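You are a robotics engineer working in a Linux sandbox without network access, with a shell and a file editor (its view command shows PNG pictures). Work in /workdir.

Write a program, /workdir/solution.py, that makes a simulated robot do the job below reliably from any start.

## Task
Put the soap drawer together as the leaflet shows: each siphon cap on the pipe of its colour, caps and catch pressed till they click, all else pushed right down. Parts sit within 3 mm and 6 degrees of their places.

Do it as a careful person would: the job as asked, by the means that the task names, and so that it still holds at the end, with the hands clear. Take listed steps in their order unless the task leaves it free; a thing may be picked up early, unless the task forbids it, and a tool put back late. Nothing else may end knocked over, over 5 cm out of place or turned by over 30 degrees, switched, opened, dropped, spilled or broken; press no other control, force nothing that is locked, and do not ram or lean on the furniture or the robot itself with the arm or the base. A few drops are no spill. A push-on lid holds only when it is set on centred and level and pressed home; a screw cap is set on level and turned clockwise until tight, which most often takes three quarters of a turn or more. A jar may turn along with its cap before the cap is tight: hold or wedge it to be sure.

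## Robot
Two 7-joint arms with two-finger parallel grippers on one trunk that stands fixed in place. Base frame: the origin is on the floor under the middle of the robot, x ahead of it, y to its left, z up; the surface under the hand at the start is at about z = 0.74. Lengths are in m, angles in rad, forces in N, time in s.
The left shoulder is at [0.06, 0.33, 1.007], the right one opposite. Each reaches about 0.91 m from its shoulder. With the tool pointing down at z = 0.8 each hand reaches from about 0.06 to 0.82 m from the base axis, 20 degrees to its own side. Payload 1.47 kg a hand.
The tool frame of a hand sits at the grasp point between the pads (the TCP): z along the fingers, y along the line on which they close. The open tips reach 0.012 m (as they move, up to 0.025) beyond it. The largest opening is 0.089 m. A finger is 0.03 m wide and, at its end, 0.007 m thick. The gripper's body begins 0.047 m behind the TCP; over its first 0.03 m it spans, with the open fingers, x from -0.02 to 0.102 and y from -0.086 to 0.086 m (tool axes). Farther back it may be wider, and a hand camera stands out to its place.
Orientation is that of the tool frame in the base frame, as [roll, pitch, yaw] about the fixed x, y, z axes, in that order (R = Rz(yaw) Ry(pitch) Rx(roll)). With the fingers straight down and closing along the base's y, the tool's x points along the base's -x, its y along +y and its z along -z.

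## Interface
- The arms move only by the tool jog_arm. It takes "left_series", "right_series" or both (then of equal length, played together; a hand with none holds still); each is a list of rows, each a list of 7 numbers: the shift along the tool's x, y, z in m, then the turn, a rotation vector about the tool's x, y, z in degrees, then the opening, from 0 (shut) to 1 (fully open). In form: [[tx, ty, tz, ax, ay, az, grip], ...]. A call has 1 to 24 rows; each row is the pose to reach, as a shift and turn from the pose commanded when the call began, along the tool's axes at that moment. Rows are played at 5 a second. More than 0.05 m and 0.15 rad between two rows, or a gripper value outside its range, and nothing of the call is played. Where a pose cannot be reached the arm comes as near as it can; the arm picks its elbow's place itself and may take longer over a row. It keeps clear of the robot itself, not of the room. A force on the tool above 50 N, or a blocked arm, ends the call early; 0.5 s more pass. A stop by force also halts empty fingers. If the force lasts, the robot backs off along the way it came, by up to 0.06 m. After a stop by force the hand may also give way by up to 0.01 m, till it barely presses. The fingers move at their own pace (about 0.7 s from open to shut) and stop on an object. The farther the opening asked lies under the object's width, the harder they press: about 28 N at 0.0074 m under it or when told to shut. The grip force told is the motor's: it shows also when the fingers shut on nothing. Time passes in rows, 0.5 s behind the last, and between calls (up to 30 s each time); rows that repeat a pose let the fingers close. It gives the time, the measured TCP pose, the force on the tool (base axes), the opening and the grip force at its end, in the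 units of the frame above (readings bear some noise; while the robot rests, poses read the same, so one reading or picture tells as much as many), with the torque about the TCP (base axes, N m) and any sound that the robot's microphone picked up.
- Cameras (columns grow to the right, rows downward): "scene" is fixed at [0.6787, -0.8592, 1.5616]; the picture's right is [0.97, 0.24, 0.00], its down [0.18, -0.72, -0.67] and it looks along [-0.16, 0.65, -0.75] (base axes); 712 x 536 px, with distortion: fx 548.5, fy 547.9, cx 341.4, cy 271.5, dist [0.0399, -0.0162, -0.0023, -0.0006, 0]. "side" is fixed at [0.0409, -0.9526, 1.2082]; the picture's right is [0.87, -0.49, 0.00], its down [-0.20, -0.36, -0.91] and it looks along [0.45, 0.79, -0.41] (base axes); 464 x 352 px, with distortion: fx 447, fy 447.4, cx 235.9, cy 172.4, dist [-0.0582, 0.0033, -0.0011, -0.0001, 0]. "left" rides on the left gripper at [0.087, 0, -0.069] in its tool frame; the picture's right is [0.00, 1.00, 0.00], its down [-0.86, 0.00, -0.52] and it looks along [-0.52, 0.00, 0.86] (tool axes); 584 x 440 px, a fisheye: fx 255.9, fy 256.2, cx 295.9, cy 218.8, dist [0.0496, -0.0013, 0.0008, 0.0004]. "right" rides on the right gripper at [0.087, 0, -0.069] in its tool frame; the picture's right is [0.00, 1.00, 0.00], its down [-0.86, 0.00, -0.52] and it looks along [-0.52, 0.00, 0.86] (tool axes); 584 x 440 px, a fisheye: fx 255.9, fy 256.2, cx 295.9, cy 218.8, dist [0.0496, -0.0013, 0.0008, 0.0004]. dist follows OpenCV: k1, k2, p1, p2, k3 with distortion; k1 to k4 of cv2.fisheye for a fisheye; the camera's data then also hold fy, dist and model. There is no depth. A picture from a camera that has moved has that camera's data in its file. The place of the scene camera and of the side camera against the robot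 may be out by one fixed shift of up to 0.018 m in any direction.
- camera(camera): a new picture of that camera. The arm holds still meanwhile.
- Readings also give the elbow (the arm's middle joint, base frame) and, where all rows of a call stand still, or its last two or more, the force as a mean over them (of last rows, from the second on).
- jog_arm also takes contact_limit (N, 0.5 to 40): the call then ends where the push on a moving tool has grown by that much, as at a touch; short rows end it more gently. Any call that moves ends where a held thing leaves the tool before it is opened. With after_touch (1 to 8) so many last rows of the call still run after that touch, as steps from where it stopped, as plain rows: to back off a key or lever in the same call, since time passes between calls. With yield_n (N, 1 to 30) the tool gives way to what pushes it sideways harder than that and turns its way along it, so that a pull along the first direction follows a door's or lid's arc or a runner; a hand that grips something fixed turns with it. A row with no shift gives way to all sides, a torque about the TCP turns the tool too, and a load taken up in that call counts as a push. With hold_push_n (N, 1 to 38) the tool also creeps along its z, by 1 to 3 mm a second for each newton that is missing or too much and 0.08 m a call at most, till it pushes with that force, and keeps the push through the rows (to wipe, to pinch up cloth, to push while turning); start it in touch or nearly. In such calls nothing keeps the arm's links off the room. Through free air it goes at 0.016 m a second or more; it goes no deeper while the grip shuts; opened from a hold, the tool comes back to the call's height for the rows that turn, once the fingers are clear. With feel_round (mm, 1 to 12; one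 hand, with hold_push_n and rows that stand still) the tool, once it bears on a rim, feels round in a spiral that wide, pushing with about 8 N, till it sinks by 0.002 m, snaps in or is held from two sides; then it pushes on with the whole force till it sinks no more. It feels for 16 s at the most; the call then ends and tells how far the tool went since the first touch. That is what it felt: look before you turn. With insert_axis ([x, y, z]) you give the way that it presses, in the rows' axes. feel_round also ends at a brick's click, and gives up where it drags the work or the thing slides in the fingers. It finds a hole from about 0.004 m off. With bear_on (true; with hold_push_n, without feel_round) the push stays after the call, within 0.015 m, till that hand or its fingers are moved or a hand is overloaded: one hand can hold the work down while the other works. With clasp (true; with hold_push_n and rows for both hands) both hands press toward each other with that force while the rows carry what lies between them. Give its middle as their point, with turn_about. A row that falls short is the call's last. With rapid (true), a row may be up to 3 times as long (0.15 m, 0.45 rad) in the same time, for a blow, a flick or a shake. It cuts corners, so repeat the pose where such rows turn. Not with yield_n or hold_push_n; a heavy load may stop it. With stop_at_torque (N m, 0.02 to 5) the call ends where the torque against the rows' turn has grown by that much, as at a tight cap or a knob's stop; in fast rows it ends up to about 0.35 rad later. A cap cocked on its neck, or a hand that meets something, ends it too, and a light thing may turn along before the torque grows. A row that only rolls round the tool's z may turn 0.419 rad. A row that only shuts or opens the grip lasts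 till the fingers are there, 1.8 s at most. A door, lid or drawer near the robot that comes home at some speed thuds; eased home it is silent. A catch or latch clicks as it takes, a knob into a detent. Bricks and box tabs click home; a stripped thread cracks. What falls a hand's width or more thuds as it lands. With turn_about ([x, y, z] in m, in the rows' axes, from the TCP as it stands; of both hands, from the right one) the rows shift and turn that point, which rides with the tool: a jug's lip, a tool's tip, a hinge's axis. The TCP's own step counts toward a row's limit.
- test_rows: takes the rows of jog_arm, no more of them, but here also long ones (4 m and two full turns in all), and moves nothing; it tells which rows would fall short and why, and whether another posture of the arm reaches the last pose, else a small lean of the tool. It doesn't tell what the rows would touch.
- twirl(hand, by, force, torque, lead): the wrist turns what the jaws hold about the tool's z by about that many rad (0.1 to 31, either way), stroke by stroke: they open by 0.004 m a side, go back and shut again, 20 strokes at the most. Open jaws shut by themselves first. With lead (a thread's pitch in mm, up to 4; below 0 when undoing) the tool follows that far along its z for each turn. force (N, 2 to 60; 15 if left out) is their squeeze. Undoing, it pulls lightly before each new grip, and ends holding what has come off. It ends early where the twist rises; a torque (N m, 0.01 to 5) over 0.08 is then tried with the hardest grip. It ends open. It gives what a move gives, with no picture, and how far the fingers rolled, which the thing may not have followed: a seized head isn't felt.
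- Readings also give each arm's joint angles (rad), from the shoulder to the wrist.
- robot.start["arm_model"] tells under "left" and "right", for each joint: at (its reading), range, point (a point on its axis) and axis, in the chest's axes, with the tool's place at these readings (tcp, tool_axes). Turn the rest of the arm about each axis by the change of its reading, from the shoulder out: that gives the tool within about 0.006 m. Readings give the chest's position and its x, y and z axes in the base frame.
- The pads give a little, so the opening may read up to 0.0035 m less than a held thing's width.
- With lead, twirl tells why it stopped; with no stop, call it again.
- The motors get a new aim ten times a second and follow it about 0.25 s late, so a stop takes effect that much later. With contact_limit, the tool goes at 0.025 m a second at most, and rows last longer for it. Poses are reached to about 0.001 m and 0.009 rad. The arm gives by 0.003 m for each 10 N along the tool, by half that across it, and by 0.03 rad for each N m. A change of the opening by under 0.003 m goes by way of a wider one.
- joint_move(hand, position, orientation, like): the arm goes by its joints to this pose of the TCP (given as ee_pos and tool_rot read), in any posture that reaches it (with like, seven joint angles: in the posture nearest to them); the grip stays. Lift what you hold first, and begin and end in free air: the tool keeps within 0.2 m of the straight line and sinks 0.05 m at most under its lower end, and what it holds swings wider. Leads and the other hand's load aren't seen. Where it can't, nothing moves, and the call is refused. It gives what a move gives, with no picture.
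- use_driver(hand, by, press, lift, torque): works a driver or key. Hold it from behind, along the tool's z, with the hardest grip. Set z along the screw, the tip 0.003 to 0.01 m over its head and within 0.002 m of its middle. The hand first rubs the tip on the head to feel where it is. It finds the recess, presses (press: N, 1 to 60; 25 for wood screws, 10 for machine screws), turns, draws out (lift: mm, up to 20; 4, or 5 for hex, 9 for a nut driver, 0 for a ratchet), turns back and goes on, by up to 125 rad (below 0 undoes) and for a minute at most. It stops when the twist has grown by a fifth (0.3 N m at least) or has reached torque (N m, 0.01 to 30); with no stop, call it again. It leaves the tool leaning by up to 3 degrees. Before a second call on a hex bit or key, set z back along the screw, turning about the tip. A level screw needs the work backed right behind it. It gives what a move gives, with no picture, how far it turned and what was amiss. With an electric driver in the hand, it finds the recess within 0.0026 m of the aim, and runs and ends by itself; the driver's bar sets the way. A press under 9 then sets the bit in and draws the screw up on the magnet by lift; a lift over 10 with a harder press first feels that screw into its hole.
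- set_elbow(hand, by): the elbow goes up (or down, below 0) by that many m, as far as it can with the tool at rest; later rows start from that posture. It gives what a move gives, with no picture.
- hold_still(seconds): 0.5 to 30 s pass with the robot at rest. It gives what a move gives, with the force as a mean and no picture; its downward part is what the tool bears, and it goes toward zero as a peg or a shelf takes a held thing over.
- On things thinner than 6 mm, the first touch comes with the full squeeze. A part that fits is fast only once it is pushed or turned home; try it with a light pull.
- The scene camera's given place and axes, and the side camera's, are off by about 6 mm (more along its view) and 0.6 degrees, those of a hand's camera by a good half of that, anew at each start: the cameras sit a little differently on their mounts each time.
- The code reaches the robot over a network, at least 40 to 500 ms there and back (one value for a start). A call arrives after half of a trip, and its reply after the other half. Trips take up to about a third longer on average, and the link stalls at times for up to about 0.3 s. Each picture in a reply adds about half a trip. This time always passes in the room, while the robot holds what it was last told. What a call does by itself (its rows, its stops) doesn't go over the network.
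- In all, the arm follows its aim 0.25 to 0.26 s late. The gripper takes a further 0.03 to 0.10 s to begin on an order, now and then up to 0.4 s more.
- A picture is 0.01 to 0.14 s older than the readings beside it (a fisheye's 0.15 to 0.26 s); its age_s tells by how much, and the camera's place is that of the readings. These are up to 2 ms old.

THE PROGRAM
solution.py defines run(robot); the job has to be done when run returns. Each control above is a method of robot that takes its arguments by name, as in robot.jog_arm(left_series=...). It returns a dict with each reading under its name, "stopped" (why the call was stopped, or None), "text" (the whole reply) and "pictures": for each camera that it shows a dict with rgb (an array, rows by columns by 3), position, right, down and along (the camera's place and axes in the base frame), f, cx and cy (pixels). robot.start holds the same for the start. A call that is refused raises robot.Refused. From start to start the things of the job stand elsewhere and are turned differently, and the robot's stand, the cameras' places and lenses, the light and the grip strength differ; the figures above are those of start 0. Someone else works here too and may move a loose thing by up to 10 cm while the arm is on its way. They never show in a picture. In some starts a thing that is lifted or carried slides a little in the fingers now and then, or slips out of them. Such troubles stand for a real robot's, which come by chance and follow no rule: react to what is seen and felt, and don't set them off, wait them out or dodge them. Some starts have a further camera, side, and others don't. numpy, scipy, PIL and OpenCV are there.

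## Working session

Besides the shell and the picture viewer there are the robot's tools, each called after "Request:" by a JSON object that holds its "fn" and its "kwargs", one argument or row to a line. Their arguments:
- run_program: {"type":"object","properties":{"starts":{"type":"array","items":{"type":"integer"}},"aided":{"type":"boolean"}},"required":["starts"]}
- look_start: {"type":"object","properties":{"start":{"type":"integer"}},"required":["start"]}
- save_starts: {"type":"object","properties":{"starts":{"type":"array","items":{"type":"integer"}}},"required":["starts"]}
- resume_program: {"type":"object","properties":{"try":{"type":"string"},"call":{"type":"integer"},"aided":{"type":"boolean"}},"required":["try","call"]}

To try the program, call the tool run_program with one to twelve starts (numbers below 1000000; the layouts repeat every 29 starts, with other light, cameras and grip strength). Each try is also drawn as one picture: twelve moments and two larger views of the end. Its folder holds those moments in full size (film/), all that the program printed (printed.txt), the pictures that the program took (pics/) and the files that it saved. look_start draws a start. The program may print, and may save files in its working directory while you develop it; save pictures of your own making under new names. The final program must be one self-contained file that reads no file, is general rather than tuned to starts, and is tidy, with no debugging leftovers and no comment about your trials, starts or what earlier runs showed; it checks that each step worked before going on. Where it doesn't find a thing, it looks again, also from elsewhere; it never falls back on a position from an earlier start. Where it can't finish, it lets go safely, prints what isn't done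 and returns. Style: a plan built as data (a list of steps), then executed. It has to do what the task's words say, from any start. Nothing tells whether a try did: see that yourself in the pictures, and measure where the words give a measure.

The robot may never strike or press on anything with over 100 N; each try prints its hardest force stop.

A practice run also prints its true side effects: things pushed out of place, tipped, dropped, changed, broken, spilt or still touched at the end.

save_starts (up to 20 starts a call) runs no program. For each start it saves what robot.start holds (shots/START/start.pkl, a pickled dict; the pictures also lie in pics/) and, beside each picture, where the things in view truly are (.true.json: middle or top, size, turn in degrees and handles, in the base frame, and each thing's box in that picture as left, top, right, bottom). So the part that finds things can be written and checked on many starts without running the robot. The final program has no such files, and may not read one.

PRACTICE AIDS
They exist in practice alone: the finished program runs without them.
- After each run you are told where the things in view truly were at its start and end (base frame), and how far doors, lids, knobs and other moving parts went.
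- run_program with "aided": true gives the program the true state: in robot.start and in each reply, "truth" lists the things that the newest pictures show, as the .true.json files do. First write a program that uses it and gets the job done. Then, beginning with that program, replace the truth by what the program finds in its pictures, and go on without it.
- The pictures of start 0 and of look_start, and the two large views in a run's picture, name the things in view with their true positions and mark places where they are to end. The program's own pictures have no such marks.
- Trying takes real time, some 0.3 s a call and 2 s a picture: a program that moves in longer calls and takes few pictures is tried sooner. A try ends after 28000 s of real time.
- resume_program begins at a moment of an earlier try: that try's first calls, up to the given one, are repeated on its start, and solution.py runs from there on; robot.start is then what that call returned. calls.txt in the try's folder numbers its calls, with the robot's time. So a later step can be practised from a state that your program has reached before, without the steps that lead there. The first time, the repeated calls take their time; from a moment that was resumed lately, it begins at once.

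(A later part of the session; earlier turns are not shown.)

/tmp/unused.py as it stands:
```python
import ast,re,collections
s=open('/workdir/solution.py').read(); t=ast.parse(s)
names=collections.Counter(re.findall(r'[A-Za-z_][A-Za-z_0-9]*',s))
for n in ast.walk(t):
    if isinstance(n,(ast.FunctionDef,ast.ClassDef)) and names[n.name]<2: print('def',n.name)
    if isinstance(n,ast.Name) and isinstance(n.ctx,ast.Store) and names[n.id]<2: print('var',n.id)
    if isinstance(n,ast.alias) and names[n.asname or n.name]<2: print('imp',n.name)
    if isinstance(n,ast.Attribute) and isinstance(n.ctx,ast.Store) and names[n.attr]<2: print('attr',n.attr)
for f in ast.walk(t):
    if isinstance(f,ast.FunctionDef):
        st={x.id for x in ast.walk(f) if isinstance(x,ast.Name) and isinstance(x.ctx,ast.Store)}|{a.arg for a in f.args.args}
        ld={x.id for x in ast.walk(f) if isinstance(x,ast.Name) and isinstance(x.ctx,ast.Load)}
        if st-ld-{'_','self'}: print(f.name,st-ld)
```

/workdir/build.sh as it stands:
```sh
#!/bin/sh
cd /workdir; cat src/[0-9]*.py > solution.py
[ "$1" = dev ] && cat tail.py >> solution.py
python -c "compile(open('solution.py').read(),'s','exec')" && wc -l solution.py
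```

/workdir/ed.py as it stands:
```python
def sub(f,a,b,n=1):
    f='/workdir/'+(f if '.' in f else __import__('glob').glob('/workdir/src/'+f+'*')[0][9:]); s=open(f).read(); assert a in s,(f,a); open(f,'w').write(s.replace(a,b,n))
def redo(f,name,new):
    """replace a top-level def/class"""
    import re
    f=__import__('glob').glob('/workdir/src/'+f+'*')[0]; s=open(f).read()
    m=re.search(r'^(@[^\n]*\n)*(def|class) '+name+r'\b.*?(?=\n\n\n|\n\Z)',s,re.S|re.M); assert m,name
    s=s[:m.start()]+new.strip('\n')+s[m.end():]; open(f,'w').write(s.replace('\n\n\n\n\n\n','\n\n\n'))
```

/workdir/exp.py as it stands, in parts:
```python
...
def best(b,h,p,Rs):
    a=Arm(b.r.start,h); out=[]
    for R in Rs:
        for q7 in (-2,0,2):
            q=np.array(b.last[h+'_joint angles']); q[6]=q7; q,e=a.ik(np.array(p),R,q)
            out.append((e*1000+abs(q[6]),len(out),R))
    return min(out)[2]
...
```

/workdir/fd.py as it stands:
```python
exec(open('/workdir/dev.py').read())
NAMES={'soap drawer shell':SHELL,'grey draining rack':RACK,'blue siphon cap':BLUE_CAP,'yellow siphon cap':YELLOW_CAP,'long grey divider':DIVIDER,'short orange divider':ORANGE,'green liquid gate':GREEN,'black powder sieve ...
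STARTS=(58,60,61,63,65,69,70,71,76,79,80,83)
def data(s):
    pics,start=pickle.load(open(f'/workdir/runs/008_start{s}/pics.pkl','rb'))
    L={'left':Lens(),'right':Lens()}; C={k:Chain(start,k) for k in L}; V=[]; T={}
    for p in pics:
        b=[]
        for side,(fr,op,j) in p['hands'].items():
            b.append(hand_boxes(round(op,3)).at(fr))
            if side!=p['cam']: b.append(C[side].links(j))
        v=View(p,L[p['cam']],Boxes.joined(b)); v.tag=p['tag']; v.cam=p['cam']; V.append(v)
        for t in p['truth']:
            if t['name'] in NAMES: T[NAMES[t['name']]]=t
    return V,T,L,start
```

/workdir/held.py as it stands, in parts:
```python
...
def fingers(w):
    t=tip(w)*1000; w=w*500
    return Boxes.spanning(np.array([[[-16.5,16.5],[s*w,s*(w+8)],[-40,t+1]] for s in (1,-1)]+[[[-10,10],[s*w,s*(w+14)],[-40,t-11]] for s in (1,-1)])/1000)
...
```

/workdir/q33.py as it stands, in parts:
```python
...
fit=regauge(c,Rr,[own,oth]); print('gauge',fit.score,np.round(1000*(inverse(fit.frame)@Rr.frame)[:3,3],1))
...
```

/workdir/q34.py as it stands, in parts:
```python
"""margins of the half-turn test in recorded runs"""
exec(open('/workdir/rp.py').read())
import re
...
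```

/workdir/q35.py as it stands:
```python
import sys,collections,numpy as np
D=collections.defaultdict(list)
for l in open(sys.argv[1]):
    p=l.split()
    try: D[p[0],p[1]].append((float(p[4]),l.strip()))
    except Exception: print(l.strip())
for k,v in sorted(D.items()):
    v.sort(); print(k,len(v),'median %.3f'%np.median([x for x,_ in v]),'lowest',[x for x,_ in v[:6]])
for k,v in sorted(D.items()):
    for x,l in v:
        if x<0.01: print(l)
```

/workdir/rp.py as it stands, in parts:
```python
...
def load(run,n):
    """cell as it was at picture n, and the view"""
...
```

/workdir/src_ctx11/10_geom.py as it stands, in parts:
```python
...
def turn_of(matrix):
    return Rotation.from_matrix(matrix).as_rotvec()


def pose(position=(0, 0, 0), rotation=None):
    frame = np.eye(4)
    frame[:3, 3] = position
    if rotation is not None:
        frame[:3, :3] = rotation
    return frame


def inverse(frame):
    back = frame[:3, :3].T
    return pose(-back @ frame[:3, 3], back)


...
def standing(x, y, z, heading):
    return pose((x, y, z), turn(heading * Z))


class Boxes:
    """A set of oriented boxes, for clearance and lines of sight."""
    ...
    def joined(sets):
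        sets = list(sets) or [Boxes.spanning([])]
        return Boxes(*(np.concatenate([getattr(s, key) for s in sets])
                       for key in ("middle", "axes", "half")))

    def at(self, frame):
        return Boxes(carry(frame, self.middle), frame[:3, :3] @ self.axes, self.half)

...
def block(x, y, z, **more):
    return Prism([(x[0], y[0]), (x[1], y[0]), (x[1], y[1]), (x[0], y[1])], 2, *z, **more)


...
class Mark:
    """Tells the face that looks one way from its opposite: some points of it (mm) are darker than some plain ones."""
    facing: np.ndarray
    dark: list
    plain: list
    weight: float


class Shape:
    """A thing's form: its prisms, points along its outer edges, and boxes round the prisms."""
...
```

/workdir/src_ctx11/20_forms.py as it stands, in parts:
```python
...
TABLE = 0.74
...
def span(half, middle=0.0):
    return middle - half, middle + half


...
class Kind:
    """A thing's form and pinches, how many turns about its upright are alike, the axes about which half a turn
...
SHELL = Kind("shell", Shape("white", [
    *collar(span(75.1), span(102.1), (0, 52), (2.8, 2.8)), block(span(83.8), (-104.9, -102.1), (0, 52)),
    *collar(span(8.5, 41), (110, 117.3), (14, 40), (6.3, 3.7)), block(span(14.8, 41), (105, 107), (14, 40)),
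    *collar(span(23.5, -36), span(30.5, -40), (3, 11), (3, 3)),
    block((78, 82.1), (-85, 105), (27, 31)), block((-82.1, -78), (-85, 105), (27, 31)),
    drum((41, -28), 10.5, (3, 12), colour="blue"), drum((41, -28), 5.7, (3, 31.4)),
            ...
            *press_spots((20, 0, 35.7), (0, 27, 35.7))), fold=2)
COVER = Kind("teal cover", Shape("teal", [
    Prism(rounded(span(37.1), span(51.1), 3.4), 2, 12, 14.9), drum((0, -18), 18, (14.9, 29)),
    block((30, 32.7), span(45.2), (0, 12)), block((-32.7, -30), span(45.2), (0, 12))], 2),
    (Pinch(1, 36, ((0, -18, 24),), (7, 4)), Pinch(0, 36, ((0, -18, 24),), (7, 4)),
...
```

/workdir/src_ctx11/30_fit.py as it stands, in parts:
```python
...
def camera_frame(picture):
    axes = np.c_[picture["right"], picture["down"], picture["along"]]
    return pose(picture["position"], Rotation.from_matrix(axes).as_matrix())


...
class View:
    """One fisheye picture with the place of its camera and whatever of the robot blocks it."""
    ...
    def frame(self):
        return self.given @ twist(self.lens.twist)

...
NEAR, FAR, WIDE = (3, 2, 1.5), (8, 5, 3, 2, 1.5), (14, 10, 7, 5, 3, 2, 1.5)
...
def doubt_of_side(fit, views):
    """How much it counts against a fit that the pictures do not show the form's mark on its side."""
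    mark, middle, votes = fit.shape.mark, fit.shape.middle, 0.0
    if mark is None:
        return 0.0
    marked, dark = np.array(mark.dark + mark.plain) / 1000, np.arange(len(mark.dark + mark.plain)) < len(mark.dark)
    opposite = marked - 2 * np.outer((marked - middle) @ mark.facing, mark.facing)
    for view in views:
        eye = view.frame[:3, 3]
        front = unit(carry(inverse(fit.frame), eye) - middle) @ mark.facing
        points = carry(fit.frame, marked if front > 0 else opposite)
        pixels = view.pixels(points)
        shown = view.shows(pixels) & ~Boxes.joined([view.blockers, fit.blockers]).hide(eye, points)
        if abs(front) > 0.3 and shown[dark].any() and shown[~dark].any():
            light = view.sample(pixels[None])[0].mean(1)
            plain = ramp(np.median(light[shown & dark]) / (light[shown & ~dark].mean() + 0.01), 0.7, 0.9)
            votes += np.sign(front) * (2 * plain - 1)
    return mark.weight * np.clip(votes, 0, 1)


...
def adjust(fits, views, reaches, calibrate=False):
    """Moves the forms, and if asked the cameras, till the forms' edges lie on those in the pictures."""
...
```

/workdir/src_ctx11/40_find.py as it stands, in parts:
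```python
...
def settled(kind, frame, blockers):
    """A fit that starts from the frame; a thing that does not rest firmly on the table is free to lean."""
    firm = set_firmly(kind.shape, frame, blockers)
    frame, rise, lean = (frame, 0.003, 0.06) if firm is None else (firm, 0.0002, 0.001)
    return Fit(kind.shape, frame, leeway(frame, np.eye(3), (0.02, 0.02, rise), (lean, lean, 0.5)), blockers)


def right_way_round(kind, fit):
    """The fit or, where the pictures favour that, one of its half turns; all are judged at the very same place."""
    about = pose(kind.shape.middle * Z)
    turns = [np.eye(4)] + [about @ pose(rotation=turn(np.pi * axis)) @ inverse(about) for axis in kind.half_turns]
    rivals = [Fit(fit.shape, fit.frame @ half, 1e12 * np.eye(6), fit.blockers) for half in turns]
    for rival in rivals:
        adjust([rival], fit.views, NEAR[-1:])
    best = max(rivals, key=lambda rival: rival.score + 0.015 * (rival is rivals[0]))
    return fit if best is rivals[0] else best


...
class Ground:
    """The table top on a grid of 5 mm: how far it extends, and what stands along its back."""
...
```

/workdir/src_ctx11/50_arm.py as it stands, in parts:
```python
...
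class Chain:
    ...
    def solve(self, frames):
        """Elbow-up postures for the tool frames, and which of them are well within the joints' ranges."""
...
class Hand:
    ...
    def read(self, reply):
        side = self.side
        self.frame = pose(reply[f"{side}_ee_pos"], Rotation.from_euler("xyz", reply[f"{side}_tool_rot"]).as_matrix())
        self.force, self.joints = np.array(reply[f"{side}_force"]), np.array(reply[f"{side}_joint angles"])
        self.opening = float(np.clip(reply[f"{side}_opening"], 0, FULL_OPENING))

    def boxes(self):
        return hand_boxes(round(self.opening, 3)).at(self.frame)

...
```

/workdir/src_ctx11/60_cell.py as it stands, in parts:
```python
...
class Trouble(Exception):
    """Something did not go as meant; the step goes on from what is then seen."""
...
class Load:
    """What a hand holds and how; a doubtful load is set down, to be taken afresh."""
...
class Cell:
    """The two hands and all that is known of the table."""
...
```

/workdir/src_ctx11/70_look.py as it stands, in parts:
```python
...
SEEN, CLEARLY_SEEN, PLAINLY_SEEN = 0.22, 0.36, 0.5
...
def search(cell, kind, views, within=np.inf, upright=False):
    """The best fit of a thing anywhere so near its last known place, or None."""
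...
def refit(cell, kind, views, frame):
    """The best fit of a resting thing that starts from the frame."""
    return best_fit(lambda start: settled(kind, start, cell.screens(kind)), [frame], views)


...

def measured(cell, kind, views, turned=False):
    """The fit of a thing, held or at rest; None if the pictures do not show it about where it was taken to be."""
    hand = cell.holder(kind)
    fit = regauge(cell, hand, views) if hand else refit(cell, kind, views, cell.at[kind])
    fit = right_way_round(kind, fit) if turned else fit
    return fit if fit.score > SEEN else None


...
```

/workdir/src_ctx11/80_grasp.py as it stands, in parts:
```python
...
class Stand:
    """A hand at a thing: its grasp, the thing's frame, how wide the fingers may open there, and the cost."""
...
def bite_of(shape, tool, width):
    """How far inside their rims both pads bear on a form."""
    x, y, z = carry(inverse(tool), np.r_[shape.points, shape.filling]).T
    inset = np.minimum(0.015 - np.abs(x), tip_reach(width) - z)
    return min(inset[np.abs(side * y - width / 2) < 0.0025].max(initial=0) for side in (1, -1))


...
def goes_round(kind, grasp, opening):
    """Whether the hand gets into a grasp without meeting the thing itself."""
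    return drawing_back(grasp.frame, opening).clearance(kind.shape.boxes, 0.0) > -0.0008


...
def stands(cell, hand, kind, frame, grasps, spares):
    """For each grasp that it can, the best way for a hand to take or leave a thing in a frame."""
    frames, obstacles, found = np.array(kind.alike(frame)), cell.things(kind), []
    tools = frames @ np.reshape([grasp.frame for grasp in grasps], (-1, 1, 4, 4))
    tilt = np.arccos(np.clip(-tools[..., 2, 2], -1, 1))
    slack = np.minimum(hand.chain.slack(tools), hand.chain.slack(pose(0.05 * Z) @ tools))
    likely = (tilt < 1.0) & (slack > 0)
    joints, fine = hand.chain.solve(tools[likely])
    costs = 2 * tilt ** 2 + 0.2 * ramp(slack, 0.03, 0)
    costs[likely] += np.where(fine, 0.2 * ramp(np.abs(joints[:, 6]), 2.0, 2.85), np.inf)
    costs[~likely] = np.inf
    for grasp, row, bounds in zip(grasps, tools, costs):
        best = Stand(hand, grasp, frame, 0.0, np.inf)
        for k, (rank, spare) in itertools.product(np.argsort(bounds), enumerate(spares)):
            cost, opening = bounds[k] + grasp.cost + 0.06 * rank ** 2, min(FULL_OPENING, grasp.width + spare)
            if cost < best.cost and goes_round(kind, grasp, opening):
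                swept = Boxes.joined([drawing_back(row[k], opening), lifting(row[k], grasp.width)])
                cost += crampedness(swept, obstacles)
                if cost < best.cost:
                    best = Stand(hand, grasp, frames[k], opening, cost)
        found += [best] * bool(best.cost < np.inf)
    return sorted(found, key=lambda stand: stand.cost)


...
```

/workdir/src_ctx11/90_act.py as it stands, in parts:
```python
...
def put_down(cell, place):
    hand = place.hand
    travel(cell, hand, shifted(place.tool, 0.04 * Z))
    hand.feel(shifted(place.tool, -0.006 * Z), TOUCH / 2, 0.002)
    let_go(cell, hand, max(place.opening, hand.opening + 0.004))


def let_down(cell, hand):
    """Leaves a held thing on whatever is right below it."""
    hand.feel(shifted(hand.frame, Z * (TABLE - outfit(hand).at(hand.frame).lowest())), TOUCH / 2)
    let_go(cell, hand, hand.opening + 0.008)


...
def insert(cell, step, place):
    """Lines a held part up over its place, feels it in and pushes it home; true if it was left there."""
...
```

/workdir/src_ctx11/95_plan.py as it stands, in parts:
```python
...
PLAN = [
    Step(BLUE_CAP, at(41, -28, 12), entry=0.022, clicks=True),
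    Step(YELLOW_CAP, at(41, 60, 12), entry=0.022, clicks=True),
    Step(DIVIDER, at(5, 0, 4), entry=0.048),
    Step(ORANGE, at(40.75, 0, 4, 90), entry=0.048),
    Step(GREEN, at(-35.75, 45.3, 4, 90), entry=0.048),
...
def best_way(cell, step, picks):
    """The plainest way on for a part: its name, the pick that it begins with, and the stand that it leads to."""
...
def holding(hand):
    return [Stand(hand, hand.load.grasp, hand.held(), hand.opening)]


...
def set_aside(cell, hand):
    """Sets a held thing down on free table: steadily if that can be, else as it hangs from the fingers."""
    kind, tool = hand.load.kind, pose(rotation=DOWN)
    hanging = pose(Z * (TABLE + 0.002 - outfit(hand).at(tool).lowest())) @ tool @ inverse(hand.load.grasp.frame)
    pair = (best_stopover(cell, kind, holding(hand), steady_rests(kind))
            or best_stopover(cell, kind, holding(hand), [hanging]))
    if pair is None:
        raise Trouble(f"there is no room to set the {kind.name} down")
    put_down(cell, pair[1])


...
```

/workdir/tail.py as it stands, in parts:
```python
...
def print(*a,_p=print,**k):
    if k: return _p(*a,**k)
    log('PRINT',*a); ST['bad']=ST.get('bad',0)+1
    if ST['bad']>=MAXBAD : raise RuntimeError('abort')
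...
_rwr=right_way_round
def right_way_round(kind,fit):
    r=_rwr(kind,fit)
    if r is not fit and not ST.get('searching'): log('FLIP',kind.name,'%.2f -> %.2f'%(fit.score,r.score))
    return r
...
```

```bash
cd /workdir && cat > /tmp/e.py <<'EOF'
import sys; sys.path.insert(0,'/workdir')
from ed import *
sub('10','''    """Tells the face that looks one way from its opposite: some points of it (mm) are darker than some plain ones."""
    facing: np.ndarray
    dark: list
    plain: list
    weight: float
''','''    """Tells which way round a thing is: some points (mm) of the face that looks one way are darker than some plain
    ones. The opposite face is plain all over, unless the mark goes through."""
    facing: np.ndarray
    dark: list
    plain: list
    weight: float
    through: bool = False
''')
sub('30','''            votes += np.sign(front) * (2 * plain - 1)
''','''            votes += 2 * plain - 1 if front > 0 or mark.through else 1 - 2 * plain
''')
sub('20','''COVER = Kind("teal cover", Shape("teal", [''','''COVER_HOLE = Mark(Z, [(x, y - 18, 29) for x, y in ((0, 0), (7, 0), (-7, 0), (0, 7), (0, -7))],
                  [(x, y, 14.9) for x in (-27, 27) for y in (-40, 0, 40)], 0.2, through=True)
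COVER = Kind("teal cover", Shape("teal", [''')
sub('20','''block((-32.7, -30), span(45.2), (0, 12))], 2),''','''block((-32.7, -30), span(45.2), (0, 12))], 2, COVER_HOLE),''')
sub('40','''def right_way_round(kind, fit):
    """The fit or, where the pictures favour that, one of its half turns; all are judged at the very same place."""''',
'''def right_way_round(kind, fit, lead=0.015):
    """The fit or one of its half turns, if that leads by so much; all are judged at the very same place."""''')
sub('40','''rival.score + 0.015 * (rival is rivals[0]))''','''rival.score + lead * (rival is rivals[0]))''')
sub('70','''def measured(cell, kind, views, turned=False):''','''def right_way_held(hand, fit):
    """The fit of a held thing, or a half turn of it that is clearly better and that the pads could hold as well."""
    rival = right_way_round(hand.load.kind, fit, 0.025)
    bites = [bite_of(fit.shape, inverse(each.frame) @ hand.frame, hand.load.grasp.width) for each in (fit, rival)]
    return rival if bites[1] >= bites[0] / 2 else fit


def measured(cell, kind, views, turned=False):''')
sub('70','''    fit = right_way_round(kind, fit) if turned else fit
    return fit if fit.score > SEEN else None''','''    fit = right_way_held(hand, fit) if turned else fit
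    return fit if fit.score > SEEN else None''')
sub('80','''        best = Stand(hand, grasp, frame, 0.0, np.inf)
''','''        best, holds = Stand(hand, grasp, frame, 0.0, np.inf), hand.load and hand.load.grasp is grasp
''')
sub('80','''            if cost < best.cost and goes_round(kind, grasp, opening):''','''            if cost < best.cost and (goes_round(kind, grasp, opening) or holds and spare == spares[-1]):''')
sub('95','''    """Sets a held thing down on free table: steadily if that can be, else as it hangs from the fingers."""''',
'''    """Sets a held thing down on free table, steadily or as it hangs from the fingers, or else right where it is."""''')
sub('95','''    if pair is None:
        raise Trouble(f"there is no room to set the {kind.name} down")
    put_down(cell, pair[1])
''','''    if pair:
        put_down(cell, pair[1])
    else:
        let_down(cell, hand)
''')
sub('tail.py','''def right_way_round(kind,fit):
    r=_rwr(kind,fit)''','''def right_way_round(kind,fit,*a):
    r=_rwr(kind,fit,*a)''')
EOF
python /tmp/e.py && ./build.sh && awk 'length>120{print FILENAME": "FNR": "length}' src/*.py; head -8 dev.py; cat >> q33.py <<'EOF'
print('kept as held:',right_way_held(Rr,fit) is fit)
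Rr.load=Load(COVER,g); print('way with an impossible grasp:',best_way(c,PLAN[7],holding(Rr))[0])
EOF
python q33.py; (timeout 500 python q34.py 0 teal > o1.txt 2>&1 & timeout 500 python q34.py 1 teal > o2.txt 2>&1; wait); cat o1.txt o2.txt > margins1.txt; python q35.py margins1.txt
```

```text
2270 solution.py
import glob, pickle, json, time
for _f in sorted(glob.glob('/workdir/src/[0-9]*.py')): exec(compile(open(_f).read(),_f,'exec'))
from viz import sheet, project, plane, facing
from grid import gridded
np.set_printoptions(precision=3,suppress=True,linewidth=170)
CAMT=pose([0.087,0,-0.069],np.c_[[0,1,0],[-0.8559,0,-0.5171],[-0.5171,0,0.8559]])
def corrected(p,v):
    q=dict(p); F=v.frame; q.update(position=F[:3,3],right=F[:3,0],down=F[:3,1],along=F[:3,2]); return q
cal 0.5735759857861674
table 0.6521668509238201
gauge 0.5262590272996968 [ -0.2 -19.1  40.9]
as held 0.522 bite 0.0122 [True, True, True]
half turn 0.540 bite 0.0000 [np.False_, np.False_, np.False_]
kept as held: True
way with an impossible grasp: carry
('teal_cover', 'held') 25 median 0.095 lowest [0.004, 0.016, 0.018, 0.025, 0.029, 0.033]
('teal_cover', 'inspect') 25 median 0.205 lowest [0.056, 0.094, 0.097, 0.103, 0.107, 0.109]
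('teal_cover', 'locate') 27 median 0.188 lowest [0.0, 0.027, 0.034, 0.036, 0.156, 0.167]
teal_cover held 025_start266 r75,l76 0.004 [0.53 0.53]
teal_cover locate 024_start235 r87,r88 0.000 [0.02 0.02]
```

```bash
cd /workdir && ls runs/027_start312/pics/*.png | head -22 | awk -F/ '{printf "%s ",$4}'; cat > q37.py <<'EOF'
exec(open('/workdir/rp.py').read())
import os
d='runs/027_start312/pics/'
class R: start=pickle.load(open('shots/22/start.pkl','rb'))
c=Cell(R); L,Rr=c.hands
def view(n,op):
    j=json.load(open(d+n+'.json')); j['rgb']=cv2.imread(d+n+'.png')[...,::-1]; h=c.hands['right' in n]
    h.frame=camera_frame(j)@inverse(h.camera); h.opening=op; h.joints=h.chain.solve(h.frame)[0][0]
    return View(j,h.lens,h.boxes())
names=[os.path.basename(f)[:-4] for f in sorted(glob.glob(d+'*.png')) if not os.path.basename(f).startswith('000')]
c.ground=Ground([view(n,0.012) for n in names[:8]])
S=standing(0.527,-0.123,TABLE,np.radians(-2))@pose((0,-0.008,0))
f=settled(SHELL,S,Boxes.joined([])); adjust([f],[view(n,0.012) for n in names[8:16]],WIDE,calibrate=True); print('cal',f.score)
c.at[SHELL]=S; c.at[COVER]=standing(0.711,-0.283,TABLE,np.radians(-172))
vs=[view('454_right',0.052),view('458_right',0.052)]
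for mark in (None,COVER_HOLE):
    COVER.shape.mark=mark
    for use in (vs[:1],vs):
        f=search(c,COVER,use,0.14); r=right_way_round(COVER,refit(c,COVER,use,f.frame)); o=refit(c,COVER,use,r.frame@standing(0,0,0,np.pi))
        print(bool(mark),len(use),'%.3f vs %.3f'%(r.score,o.score),r.frame[:3,3],np.degrees(turn_of(r.frame[:3,:3])))
EOF
python q37.py
```

```text
000_left.png 000_right.png 000_scene.png 000_side.png 006_left.png 009_left.png 012_left.png 016_left.png 022_right.png 027_right.png 031_right.png 034_right.png 038_right.png 042_right.png 047_right.png 051_right.png 058_left.png 061_left.png 065_left.png 069_left.png 073_right.png 077_right.png cal 0.5350622110394074
False 1 0.776 vs 0.726 [ 0.661 -0.322  0.74 ] [   0.005   -0.001 -174.049]
False 2 0.688 vs 0.665 [ 0.66  -0.324  0.74 ] [   0.019    0.009 -174.004]
True 1 0.776 vs 0.581 [ 0.661 -0.322  0.74 ] [   0.005   -0.001 -174.049]
True 2 0.694 vs 0.532 [ 0.66  -0.324  0.74 ] [   0.019    0.011 -174.002]
```

```bash
cd /workdir && cat >> q37.py <<'EOF'
vs=[view('458_right',0.052),view('461_right',0.052)]
for mark in (None,COVER_HOLE):
    COVER.shape.mark=mark
    a=refit(c,COVER,vs,r.frame); b=right_way_round(COVER,a); o=refit(c,COVER,vs,r.frame@standing(0,0,0,np.pi))
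    print('458+461 mark',bool(mark),'%.3f vs %.3f'%(a.score,o.score),'flipped' if b is not a else 'kept')
EOF
python q37.py | tail -2; (timeout 500 python t6.py all cover > o1.txt 2>&1 & timeout 500 python mock.py 15 22 3 > o2.txt 2>&1; wait); cat o1.txt; cut -c1-400 o2.txt
```

```text
458+461 mark False 0.582 vs 0.565 kept
458+461 mark True 0.582 vs 0.452 kept
ok  start208 teal cover [125, 126] 0.53 0.68 [0. 1. 0.] 0 0  2s far2
ok  start211 teal cover [87, 88] 0.52 0.59 [-2. -1.  0.] 0 0  2s far3
ok  start222 teal cover [106, 107] 0.56 0.74 [-0.  0.  0.] 0 0  2s far12
15 16s 
22 12s 
3 26s divider: SLIDE shell r w3 t0 c0.02 [ 0.  -1.5], pick l w48 t0 c0.35, HAND r w3 t45 c0.00, in r w3 t12 c0.09 | orange: pick l w3 t24 c0.47, in l w3 t24 c0.70 | gate: pick l w3 t36 c0.79, in l w3 t36 c0.90 | sieve: pick r w30 t36 c1.04, PUT r w30 t36 c1.10[0.38 0.  ], pick r w30 t12 c0.34, in r w30 t12 c0.57 | catch: SLIDE shell l w3 t12 c0.09 [-16.5   7.5], pick l w14 t36 c1.16, PUT l w14 t36
```

```bash
cd /workdir && ./build.sh && python /tmp/unused.py && cp solution.py clean_v2.txt && rm -rf src_ctx11b && cp -r src src_ctx11b
```

```text
2270 solution.py
def run
```

Request:
{"fn": "run_program", "kwargs": {
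  "starts": [314,315,316,317,318,321,322,326,334,337,340,341]
}}

```text
start 314: the program ran to its end; ended at 991 s after 533 calls; force stops 0; side effects: none; picture: runs/028_start314/film.png
truly, at the start (base frame, m): soap drawer shell middle [0.587, 0.018, 0.766], turned -16.0 degrees; long grey divider middle [0.546, 0.207, 0.772], turned -89.0 degrees; short orange divider middle [0.459, 0.296, 0.772], turned -89.0 degrees; green liquid gate middle [0.539, 0.297, 0.77], turned -89.0 degrees; purple gel cup middle [0.637, -0.167, 0.758], turned -79.0 degrees; black powder sieve middle [0.627, -0.31, 0.76], turned 144.0 degrees; teal softener cover middle [0.427, -0.288, 0.754], turned -3.0 degrees; white front panel middle [0.425, -0.18, 0.774], turned -172.0 degrees; blue siphon cap middle [0.431, 0.0, 0.756], turned -133.0 degrees; yellow siphon cap middle [0.347, -0.063, 0.756], turned 99.0 degrees; red release catch middle [0.609, 0.406, 0.754], turned 51.0 degrees; grey draining rack middle [0.545, 0.262, 0.752], turned -89.0 degrees
truly, at the end (base frame, m): soap drawer shell middle [0.588, 0.011, 0.766], turned -15.0 degrees; long grey divider middle [0.592, 0.002, 0.768], turned -15.0 degrees; short orange divider middle [0.626, -0.007, 0.768], turned -15.0 degrees; green liquid gate middle [0.564, 0.057, 0.766], turned -15.0 degrees; purple gel cup middle [0.541, -0.026, 0.762], turned -14.0 degrees; black powder sieve middle [0.57, 0.083, 0.764], turned 165.0 degrees; teal softener cover middle [0.613, -0.057, 0.794], turned -14.0 degrees; white front panel middle [0.558, -0.103, 0.775], turned -15.0 degrees; blue siphon cap middle [0.619, -0.034, 0.768], turned -68.0 degrees; yellow siphon cap middle [0.641, 0.051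, 0.768], turned 92.0 degrees; red release catch middle [0.655, 0.103, 0.779], turned 165.0 degrees; grey draining rack middle [0.545, 0.262, 0.752], turned -89.0 degrees
yellow cap: the yellow cap is no longer where it was seen
The drawer is put together.

start 315: the program ran to its end; ended at 968 s after 620 calls; force stops 0; side effects: none; picture: runs/028_start315/film.png
truly, at the start (base frame, m): soap drawer shell middle [0.72, -0.086, 0.766], turned 77.0 degrees; long grey divider middle [0.864, 0.179, 0.747], turned -92.0 degrees; short orange divider middle [0.575, 0.256, 0.772], turned -100.0 degrees; green liquid gate middle [0.654, 0.243, 0.77], turned -100.0 degrees; purple gel cup middle [0.842, -0.305, 0.758], turned -146.0 degrees; black powder sieve middle [0.757, -0.292, 0.76], turned 101.0 degrees; teal softener cover middle [0.597, -0.444, 0.754], turned -110.0 degrees; white front panel middle [0.603, -0.321, 0.774], turned 167.0 degrees; blue siphon cap middle [0.59, -0.246, 0.756], turned -25.0 degrees; yellow siphon cap middle [0.527, -0.131, 0.756], turned -77.0 degrees; red release catch middle [0.751, 0.185, 0.762], turned -50.0 degrees; grey draining rack middle [0.653, 0.207, 0.752], turned -100.0 degrees
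truly, at the end (base frame, m): soap drawer shell middle [0.585, -0.088, 0.766], turned 79.0 degrees; long grey divider middle [0.595, -0.085, 0.768], turned 79.0 degrees; short orange divider middle [0.601, -0.05, 0.768], turned 80.0 degrees; green liquid gate middle [0.541, -0.116, 0.766], turned 78.0 degrees; purple gel cup middle [0.625, -0.133, 0.762], turned -102.0 degrees; black powder sieve middle [0.514, -0.109, 0.764], turned 79.0 degrees; teal softener cover middle [0.65, -0.061, 0.794], turned 79.0 degrees; white front panel middle [0.701, -0.111, 0.775], turned 79.0 degrees; blue siphon cap middle [0.628, -0.055, 0.768], turned 29.0 degrees; yellow siphon cap middle [0.542, -0.038, 0.768], turned -87.0 degrees; red release catch middle [0.489, -0.027, 0.779], turned -102.0 degrees; grey draining rack middle [0.653, 0.207, 0.752], turned -100.0 degrees
The drawer is put together.

start 316: the program ran to its end; ended at 910 s after 539 calls; force stops 0; side effects: none; picture: runs/028_start316/film.png
truly, at the start (base frame, m): soap drawer shell middle [0.593, -0.067, 0.766], turned 89.0 degrees; long grey divider middle [0.712, 0.257, 0.749], turned -144.0 degrees; short orange divider middle [0.491, 0.222, 0.772], turned -96.0 degrees; green liquid gate middle [0.571, 0.214, 0.77], turned -96.0 degrees; purple gel cup middle [0.579, -0.312, 0.758], turned -152.0 degrees; black powder sieve middle [0.718, -0.323, 0.76], turned -109.0 degrees; teal softener cover middle [0.696, -0.475, 0.754], turned -131.0 degrees; white front panel middle [0.43, -0.294, 0.774], turned -106.0 degrees; blue siphon cap middle [0.562, -0.216, 0.756], turned -94.0 degrees; yellow siphon cap middle [0.663, -0.211, 0.756], turned 160.0 degrees; red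 release catch middle [0.656, 0.158, 0.762], turned -120.0 degrees; grey draining rack middle [0.572, 0.178, 0.752], turned -96.0 degrees
truly, at the end (base frame, m): soap drawer shell middle [0.593, -0.066, 0.766], turned 89.0 degrees; long grey divider middle [0.602, -0.061, 0.768], turned 89.0 degrees; short orange divider middle [0.602, -0.025, 0.768], turned 91.0 degrees; green liquid gate middle [0.556, -0.101, 0.766], turned -92.0 degrees; purple gel cup middle [0.641, -0.102, 0.762], turned -91.0 degrees; black powder sieve middle [0.528, -0.1, 0.764], turned -91.0 degrees; teal softener cover middle [0.653, -0.026, 0.794], turned 89.0 degrees; white front panel middle [0.711, -0.067, 0.775], turned 89.0 degrees; blue siphon cap middle [0.63, -0.025, 0.768], turned -106.0 degrees; yellow siphon cap middle [0.542, -0.024, 0.768], turned -174.0 degrees; red release catch middle [0.488, -0.024, 0.779], turned -91.0 degrees; grey draining rack middle [0.572, 0.178, 0.752], turned -96.0 degrees
The drawer is put together.

start 317: the program ran to its end; ended at 901 s after 553 calls; force stops 0; side effects: none; picture: runs/028_start317/film.png
truly, at the start (base frame, m): soap drawer shell middle [0.538, 0.094, 0.766], turned -88.0 degrees; long grey divider middle [0.621, 0.227, 0.747], turned -167.0 degrees; short orange divider middle [0.447, 0.379, 0.772], turned -67.0 degrees; green liquid gate middle [0.52, 0.411, 0.77], turned -67.0 degrees; purple gel cup middle [0.459, -0.067, 0.758], turned -63.0 degrees; black powder sieve middle [0.628, -0.213, 0.76], turned 2.0 degrees; teal softener cover middle [0.409, -0.236, 0.754], turned -17.0 degrees; white front panel middle [0.363, 0.105, 0.774], turned -76.0 degrees; blue siphon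 cap middle [0.369, -0.039, 0.756], turned -95.0 degrees; yellow siphon cap middle [0.618, -0.058, 0.756], turned 135.0 degrees; red release catch middle [0.618, 0.399, 0.762], turned 135.0 degrees; grey draining rack middle [0.539, 0.381, 0.752], turned -67.0 degrees
truly, at the end (base frame, m): soap drawer shell middle [0.535, 0.094, 0.766], turned -88.0 degrees; long grey divider middle [0.527, 0.089, 0.768], turned -88.0 degrees; short orange divider middle [0.528, 0.053, 0.768], turned 92.0 degrees; green liquid gate middle [0.572, 0.131, 0.766], turned -89.0 degrees; purple gel cup middle [0.486, 0.13, 0.762], turned -88.0 degrees; black powder sieve middle [0.599, 0.132, 0.764], turned 92.0 degrees; teal softener cover middle [0.478, 0.052, 0.794], turned -88.0 degrees; white front panel middle [0.417, 0.091, 0.775], turned -88.0 degrees; blue siphon cap middle [0.5, 0.053, 0.768], turned -22.0 degrees; yellow siphon cap middle [0.588, 0.055, 0.768], turned -80.0 degrees; red release catch middle [0.642, 0.056, 0.779], turned 92.0 degrees; grey draining rack middle [0.539, 0.381, 0.752], turned -67.0 degrees
The drawer is put together.

start 318: the program ran to its end; ended at 1085 s after 659 calls; force stops 0; side effects: none; picture: runs/028_start318/film.png
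truly, at the start (base frame, m): soap drawer shell middle [0.655, -0.004, 0.766], turned -90.0 degrees; long grey divider middle [0.745, 0.182, 0.755], turned 102.0 degrees; short orange divider middle [0.54, 0.27, 0.772], turned -90.0 degrees; green liquid gate middle [0.62, 0.27, 0.77], turned -90.0 degrees; purple gel cup middle [0.797, -0.188, 0.758], turned -97.0 degrees; black powder sieve middle [0.715, -0.165, 0.76], turned 75.0 degrees; teal softener cover middle [0.721, -0.398, 0.754], turned 83.0 degrees; white front panel middle [0.489, -0.291, 0.774], turned -88.0 degrees; blue siphon cap middle [0.484, 0.02, 0.756], turned -13.0 degrees; yellow siphon cap middle [0.595, -0.207, 0.756], turned -156.0 degrees; red release catch middle [0.603, 0.37, 0.754], turned -130.0 degrees; red line peg middle [0.51, -1.01, 0.748], turned -65.0 degrees; grey draining rack middle [0.625, 0.235, 0.752], turned -90.0 degrees
truly, at the end (base frame, m): soap drawer shell middle [0.55, 0.065, 0.766], turned -90.0 degrees; long grey divider middle [0.543, 0.06, 0.768], turned -90.0 degrees; short orange divider middle [0.543, 0.024, 0.768], turned -91.0 degrees; green liquid gate middle [0.589, 0.101, 0.766], turned -89.0 degrees; purple gel cup middle [0.502, 0.101, 0.762], turned -90.0 degrees; black powder sieve middle [0.616, 0.101, 0.764], turned 91.0 degrees; teal softener cover middle [0.492, 0.024, 0.794], turned -90.0 degrees; white front panel middle [0.432, 0.065, 0.775], turned -90.0 degrees; blue siphon cap middle [0.515, 0.024, 0.768], turned -39.0 degrees; yellow siphon cap middle [0.603, 0.024, 0.768], turned 172.0 degrees; red release catch middle [0.656, 0.024, 0.779], turned -90.0 degrees; grey draining rack middle [0.625, 0.235, 0.752], turned -90.0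 degrees
The drawer is put together.

start 321: the program ran to its end; ended at 1084 s after 642 calls; force stops 0; side effects: none; picture: runs/028_start321/film.png
truly, at the start (base frame, m): soap drawer shell middle [0.659, 0.026, 0.766], turned 98.0 degrees; long grey divider middle [0.871, 0.325, 0.747], turned 91.0 degrees; short orange divider middle [0.565, 0.292, 0.772], turned -94.0 degrees; green liquid gate middle [0.645, 0.287, 0.77], turned -94.0 degrees; purple gel cup middle [0.515, -0.132, 0.758], turned 129.0 degrees; black powder sieve middle [0.764, -0.139, 0.76], turned -137.0 degrees; teal softener cover middle [0.658, -0.361, 0.754], turned -100.0 degrees; white front panel middle [0.576, -0.227, 0.774], turned 178.0 degrees; blue siphon cap middle [0.59, -0.137, 0.756], turned -2.0 degrees; yellow siphon cap middle [0.681, -0.154, 0.756], turned 0.0 degrees; red release catch middle [0.719, 0.245, 0.762], turned 54.0 degrees; grey draining rack middle [0.648, 0.252, 0.752], turned -94.0 degrees
truly, at the end (base frame, m): soap drawer shell middle [0.604, 0.017, 0.766], turned 99.0 degrees; long grey divider middle [0.611, 0.023, 0.768], turned 99.0 degrees; short orange divider middle [0.605, 0.058, 0.768], turned -81.0 degrees; green liquid gate middle [0.572, -0.025, 0.766], turned 99.0 degrees; purple gel cup middle [0.657, -0.011, 0.762], turned 99.0 degrees; black powder sieve middle [0.545, -0.029, 0.764], turned -81.0 degrees; teal softener cover middle [0.656, 0.066, 0.794], turned 99.0 degrees; white front panel middle [0.721, 0.036, 0.775], turned 99.0 degrees; blue siphon cap middle [0.633, 0.063, 0.768], turned 17.0 degrees; yellow siphon cap middle [0.546, 0.049, 0.768], turned -144.0 degrees; red release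 catch middle [0.494, 0.04, 0.779], turned -81.0 degrees; grey draining rack middle [0.647, 0.252, 0.752], turned -94.0 degrees
long grey divider: the long grey divider has moved
The drawer is put together.

start 322: the program ran to its end; ended at 1150 s after 670 calls; force stops 0; side effects: none; picture: runs/028_start322/film.png
truly, at the start (base frame, m): soap drawer shell middle [0.683, -0.05, 0.766], turned -90.0 degrees; long grey divider middle [0.6, 0.131, 0.758], turned 12.0 degrees; short orange divider middle [0.603, 0.224, 0.772], turned -77.0 degrees; green liquid gate middle [0.681, 0.242, 0.77], turned -77.0 degrees; purple gel cup middle [0.513, -0.022, 0.758], turned 79.0 degrees; black powder sieve middle [0.841, -0.12, 0.76], turned -76.0 degrees; teal softener cover middle [0.664, -0.399, 0.754], turned 73.0 degrees; white front panel middle [0.576, -0.274, 0.774], turned -6.0 degrees; blue siphon cap middle [0.52, -0.181, 0.756], turned -60.0 degrees; yellow siphon cap middle [0.738, -0.245, 0.756], turned -44.0 degrees; red release catch middle [0.83, 0.01, 0.754], turned -26.0 degrees; grey draining rack middle [0.694, 0.209, 0.752], turned -77.0 degrees
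truly, at the end (base frame, m): soap drawer shell middle [0.602, 0.011, 0.766], turned -88.0 degrees; long grey divider middle [0.594, 0.006, 0.768], turned -88.0 degrees; short orange divider middle [0.595, -0.03, 0.768], turned -88.0 degrees; green liquid gate middle [0.639, 0.048, 0.766], turned 92.0 degrees; purple gel cup middle [0.552, 0.046, 0.762], turned 92.0 degrees; black powder sieve middle [0.666, 0.05, 0.764], turned -88.0 degrees; teal softener cover middle [0.544, -0.031, 0.794], turned -88.0 degrees; white front panel middle [0.483, 0.007, 0.775], turned -88.0 degrees; blue siphon cap middle [0.567, -0.031, 0.768], turned -58.0 degrees; yellow siphon cap middle [0.655, -0.028, 0.768], turned 15.0 degrees; red release catch middle [0.708, -0.026, 0.779], turned -88.0 degrees
The drawer is put together.

start 326: the program ran to its end; ended at 1349 s after 684 calls; force stops 0; side effects: none; picture: runs/028_start326/film.png
truly, at the start (base frame, m): soap drawer shell middle [0.579, -0.066, 0.766], turned -90.0 degrees; long grey divider middle [0.645, 0.214, 0.754], turned -155.0 degrees; short orange divider middle [0.498, 0.218, 0.772], turned -68.0 degrees; green liquid gate middle [0.567, 0.261, 0.77], turned -68.0 degrees; purple gel cup middle [0.719, -0.313, 0.758], turned -74.0 degrees; black powder sieve middle [0.739, -0.072, 0.76], turned -77.0 degrees; teal softener cover middle [0.545, -0.35, 0.754], turned 99.0 degrees; white front panel middle [0.41, -0.39, 0.774], turned -101.0 degrees; blue siphon cap middle [0.406, -0.135, 0.756], turned -172.0 degrees; yellow siphon cap middle [0.547, -0.221, 0.756], turned -88.0 degrees; red release catch middle [0.702, 0.13, 0.754], turned -72.0 degrees; grey draining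 rack middle [0.59, 0.216, 0.752], turned -68.0 degrees
truly, at the end (base frame, m): soap drawer shell middle [0.506, -0.005, 0.766], turned -90.0 degrees; long grey divider middle [0.499, -0.01, 0.768], turned -90.0 degrees; short orange divider middle [0.498, -0.045, 0.768], turned -90.0 degrees; green liquid gate middle [0.544, 0.031, 0.766], turned -90.0 degrees; purple gel cup middle [0.459, 0.031, 0.762], turned 90.0 degrees; black powder sieve middle [0.572, 0.031, 0.764], turned -90.0 degrees; teal softener cover middle [0.448, -0.045, 0.794], turned -90.0 degrees; white front panel middle [0.389, -0.005, 0.775], turned -90.0 degrees; blue siphon cap middle [0.47, -0.046, 0.768], turned -76.0 degrees; yellow siphon cap middle [0.558, -0.046, 0.768], turned -95.0 degrees; red release catch middle [0.612, -0.046, 0.779], turned -90.0 degrees; grey draining rack middle [0.591, 0.217, 0.752], turned -68.0 degrees
long grey divider: the long grey divider slipped out of the fingers
long grey divider: the long grey divider has moved
The drawer is put together.

start 334: the program ran to its end; ended at 903 s after 547 calls; force stops 0; side effects: none; picture: runs/028_start334/film.png
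truly, at the start (base frame, m): soap drawer shell middle [0.607, 0.006, 0.766], turned -91.0 degrees; long grey divider middle [0.595, 0.388, 0.747], turned 18.0 degrees; short orange divider middle [0.56, 0.227, 0.772], turned -89.0 degrees; green liquid gate middle [0.64, 0.229, 0.77], turned -89.0 degrees; purple gel cup middle [0.742, -0.155, 0.758], turned 171.0 degrees; black powder sieve middle [0.836, -0.296, 0.76], turned -139.0 degrees; teal softener cover middle [0.569, -0.268, 0.754], turned -108.0 degrees; white front panel middle [0.545, -0.434, 0.774], turned 26.0 degrees; blue siphon cap middle [0.434, -0.055, 0.756], turned -98.0 degrees; yellow siphon cap middle [0.663, -0.136, 0.756], turned 24.0 degrees; red release catch middle [0.599, 0.228, 0.762], turned -10.0 degrees; grey draining rack middle [0.646, 0.194, 0.752], turned -89.0 degrees
truly, at the end (base frame, m): soap drawer shell middle [0.608, 0.009, 0.766], turned -90.0 degrees; long grey divider middle [0.6, 0.004, 0.768], turned -90.0 degrees; short orange divider middle [0.6, -0.031, 0.768], turned -90.0 degrees; green liquid gate middle [0.646, 0.045, 0.766], turned 90.0 degrees; purple gel cup middle [0.56, 0.045, 0.762], turned -91.0 degrees; black powder sieve middle [0.672, 0.044, 0.764], turned -90.0 degrees; teal softener cover middle [0.549, -0.032, 0.794], turned -90.0 degrees; white front panel middle [0.49, 0.009, 0.775], turned -90.0 degrees; blue siphon cap middle [0.572, -0.032, 0.768], turned -123.0 degrees; yellow siphon cap middle [0.66, -0.032, 0.768], turned 67.0 degrees; red release catch middle [0.713, -0.032, 0.779], turned -91.0 degrees; grey draining rack middle [0.646, 0.194, 0.752], turned -89.0 degrees
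The drawer is put together.

start 337: the program ran to its end; ended at 1094 s after 567 calls; force stops 0; side effects: none; picture: runs/028_start337/film.png
truly, at the start (base frame, m): soap drawer shell middle [0.585, -0.018, 0.766], turned -104.0 degrees; long grey divider middle [0.547, 0.157, 0.771], turned -110.0 degrees; short orange divider middle [0.543, 0.256, 0.772], turned -92.0 degrees; green liquid gate middle [0.623, 0.252, 0.77], turned -92.0 degrees; purple gel cup middle [0.779, -0.168, 0.758], turned -2.0 degrees; black powder sieve middle [0.775, -0.338, 0.76], turned -92.0 degrees; teal softener cover middle [0.611, -0.371, 0.754], turned 119.0 degrees; white front panel middle [0.464, -0.39, 0.774], turned 81.0 degrees; blue siphon cap middle [0.538, -0.173, 0.756], turned 61.0 degrees; yellow siphon cap middle [0.701, -0.161, 0.756], turned 21.0 degrees; red release catch middle [0.679, 0.243, 0.762], turned 35.0 degrees; grey draining rack middle [0.626, 0.217, 0.752], turned -92.0 degrees
truly, at the end (base frame, m): soap drawer shell middle [0.587, -0.012, 0.766], turned -104.0 degrees; long grey divider middle [0.578, -0.014, 0.768], turned -104.0 degrees; short orange divider middle [0.569, -0.049, 0.768], turned 76.0 degrees; green liquid gate middle [0.633, 0.014, 0.766], turned -104.0 degrees; purple gel cup middle [0.549, 0.035, 0.762], turned -104.0 degrees; black powder sieve middle [0.659, 0.006, 0.764], turned -105.0 degrees; teal softener cover middle [0.521, -0.036, 0.794], turned -104.0 degrees; white front panel middle [0.473, 0.017, 0.775], turned -104.0 degrees; blue siphon cap middle [0.542, -0.043, 0.768], turned 33.0 degrees; yellow siphon cap middle [0.628, -0.064, 0.768], turned 145.0 degrees; red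 release catch middle [0.679, -0.078, 0.779], turned 76.0 degrees; grey draining rack middle [0.627, 0.217, 0.752], turned -92.0 degrees
The drawer is put together.

start 340: the program ran to its end; ended at 995 s after 571 calls; force stops 0; side effects: none; picture: runs/028_start340/film.png
truly, at the start (base frame, m): soap drawer shell middle [0.617, -0.01, 0.766], turned 75.0 degrees; long grey divider middle [0.827, 0.286, 0.747], turned -112.0 degrees; short orange divider middle [0.528, 0.242, 0.772], turned -88.0 degrees; green liquid gate middle [0.608, 0.245, 0.77], turned -88.0 degrees; purple gel cup middle [0.835, -0.032, 0.758], turned -20.0 degrees; black powder sieve middle [0.772, -0.223, 0.76], turned 153.0 degrees; teal softener cover middle [0.571, -0.321, 0.754], turned 26.0 degrees; white front panel middle [0.703, -0.455, 0.774], turned 12.0 degrees; blue siphon cap middle [0.579, -0.2, 0.756], turned 169.0 degrees; yellow siphon cap middle [0.692, -0.191, 0.756], turned -162.0 degrees; red release catch middle [0.68, 0.322, 0.754], turned -89.0 degrees; grey draining rack middle [0.615, 0.211, 0.752], turned -88.0 degrees
truly, at the end (base frame, m): soap drawer shell middle [0.615, -0.008, 0.766], turned 76.0 degrees; long grey divider middle [0.624, -0.006, 0.768], turned 76.0 degrees; short orange divider middle [0.632, 0.03, 0.768], turned -103.0 degrees; green liquid gate middle [0.569, -0.034, 0.766], turned 76.0 degrees; purple gel cup middle [0.653, -0.055, 0.762], turned 76.0 degrees; black powder sieve middle [0.543, -0.029, 0.764], turned -104.0 degrees; teal softener cover middle [0.681, 0.017, 0.794], turned 76.0 degrees; white front panel middle [0.73, -0.036, 0.775], turned 76.0 degrees; blue siphon cap middle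 [0.659, 0.023, 0.768], turned 176.0 degrees; yellow siphon cap middle [0.574, 0.044, 0.768], turned -178.0 degrees; red release catch middle [0.522, 0.057, 0.779], turned -105.0 degrees; grey draining rack middle [0.615, 0.211, 0.752], turned -88.0 degrees
The drawer is put together.

start 341: the program ran to its end; ended at 1142 s after 527 calls; force stops 0; side effects: none; picture: runs/028_start341/film.png
truly, at the start (base frame, m): soap drawer shell middle [0.527, -0.123, 0.766], turned -2.0 degrees; long grey divider middle [0.525, 0.117, 0.772], turned -94.0 degrees; short orange divider middle [0.446, 0.212, 0.772], turned -94.0 degrees; green liquid gate middle [0.526, 0.207, 0.77], turned -94.0 degrees; purple gel cup middle [0.692, -0.08, 0.758], turned 103.0 degrees; black powder sieve middle [0.663, -0.408, 0.76], turned 62.0 degrees; teal softener cover middle [0.711, -0.283, 0.754], turned -172.0 degrees; white front panel middle [0.502, -0.502, 0.774], turned 41.0 degrees; blue siphon cap middle [0.502, -0.394, 0.756], turned 176.0 degrees; yellow siphon cap middle [0.649, -0.174, 0.756], turned 102.0 degrees; red release catch middle [0.678, 0.041, 0.754], turned -55.0 degrees; grey draining rack middle [0.529, 0.172, 0.752], turned -94.0 degrees
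truly, at the end (base frame, m): soap drawer shell middle [0.534, -0.127, 0.766], turned -2.0 degrees; long grey divider middle [0.539, -0.135, 0.768], turned -2.0 degrees; short orange divider middle [0.574, -0.136, 0.768], turned -2.0 degrees; green liquid gate middle [0.499, -0.088, 0.766], turned 178.0 degrees; purple gel cup middle [0.496, -0.173, 0.762], turned -2.0 degrees; black powder sieve middle [0.501, -0.06, 0.764], turned 178.0 degrees; teal softener cover middle [0.572, -0.187, 0.794], turned -2.0 degrees; white front panel middle [0.53, -0.245, 0.775], turned -2.0 degrees; blue siphon cap middle [0.574, -0.164, 0.768], turned -160.0 degrees; yellow siphon cap middle [0.577, -0.076, 0.768], turned -12.0 degrees; red release catch middle [0.578, -0.023, 0.779], turned 178.0 degrees; grey draining rack middle [0.528, 0.172, 0.752], turned -94.0 degrees
blue cap: the blue cap is no longer where it was seen
The drawer is put together.
```

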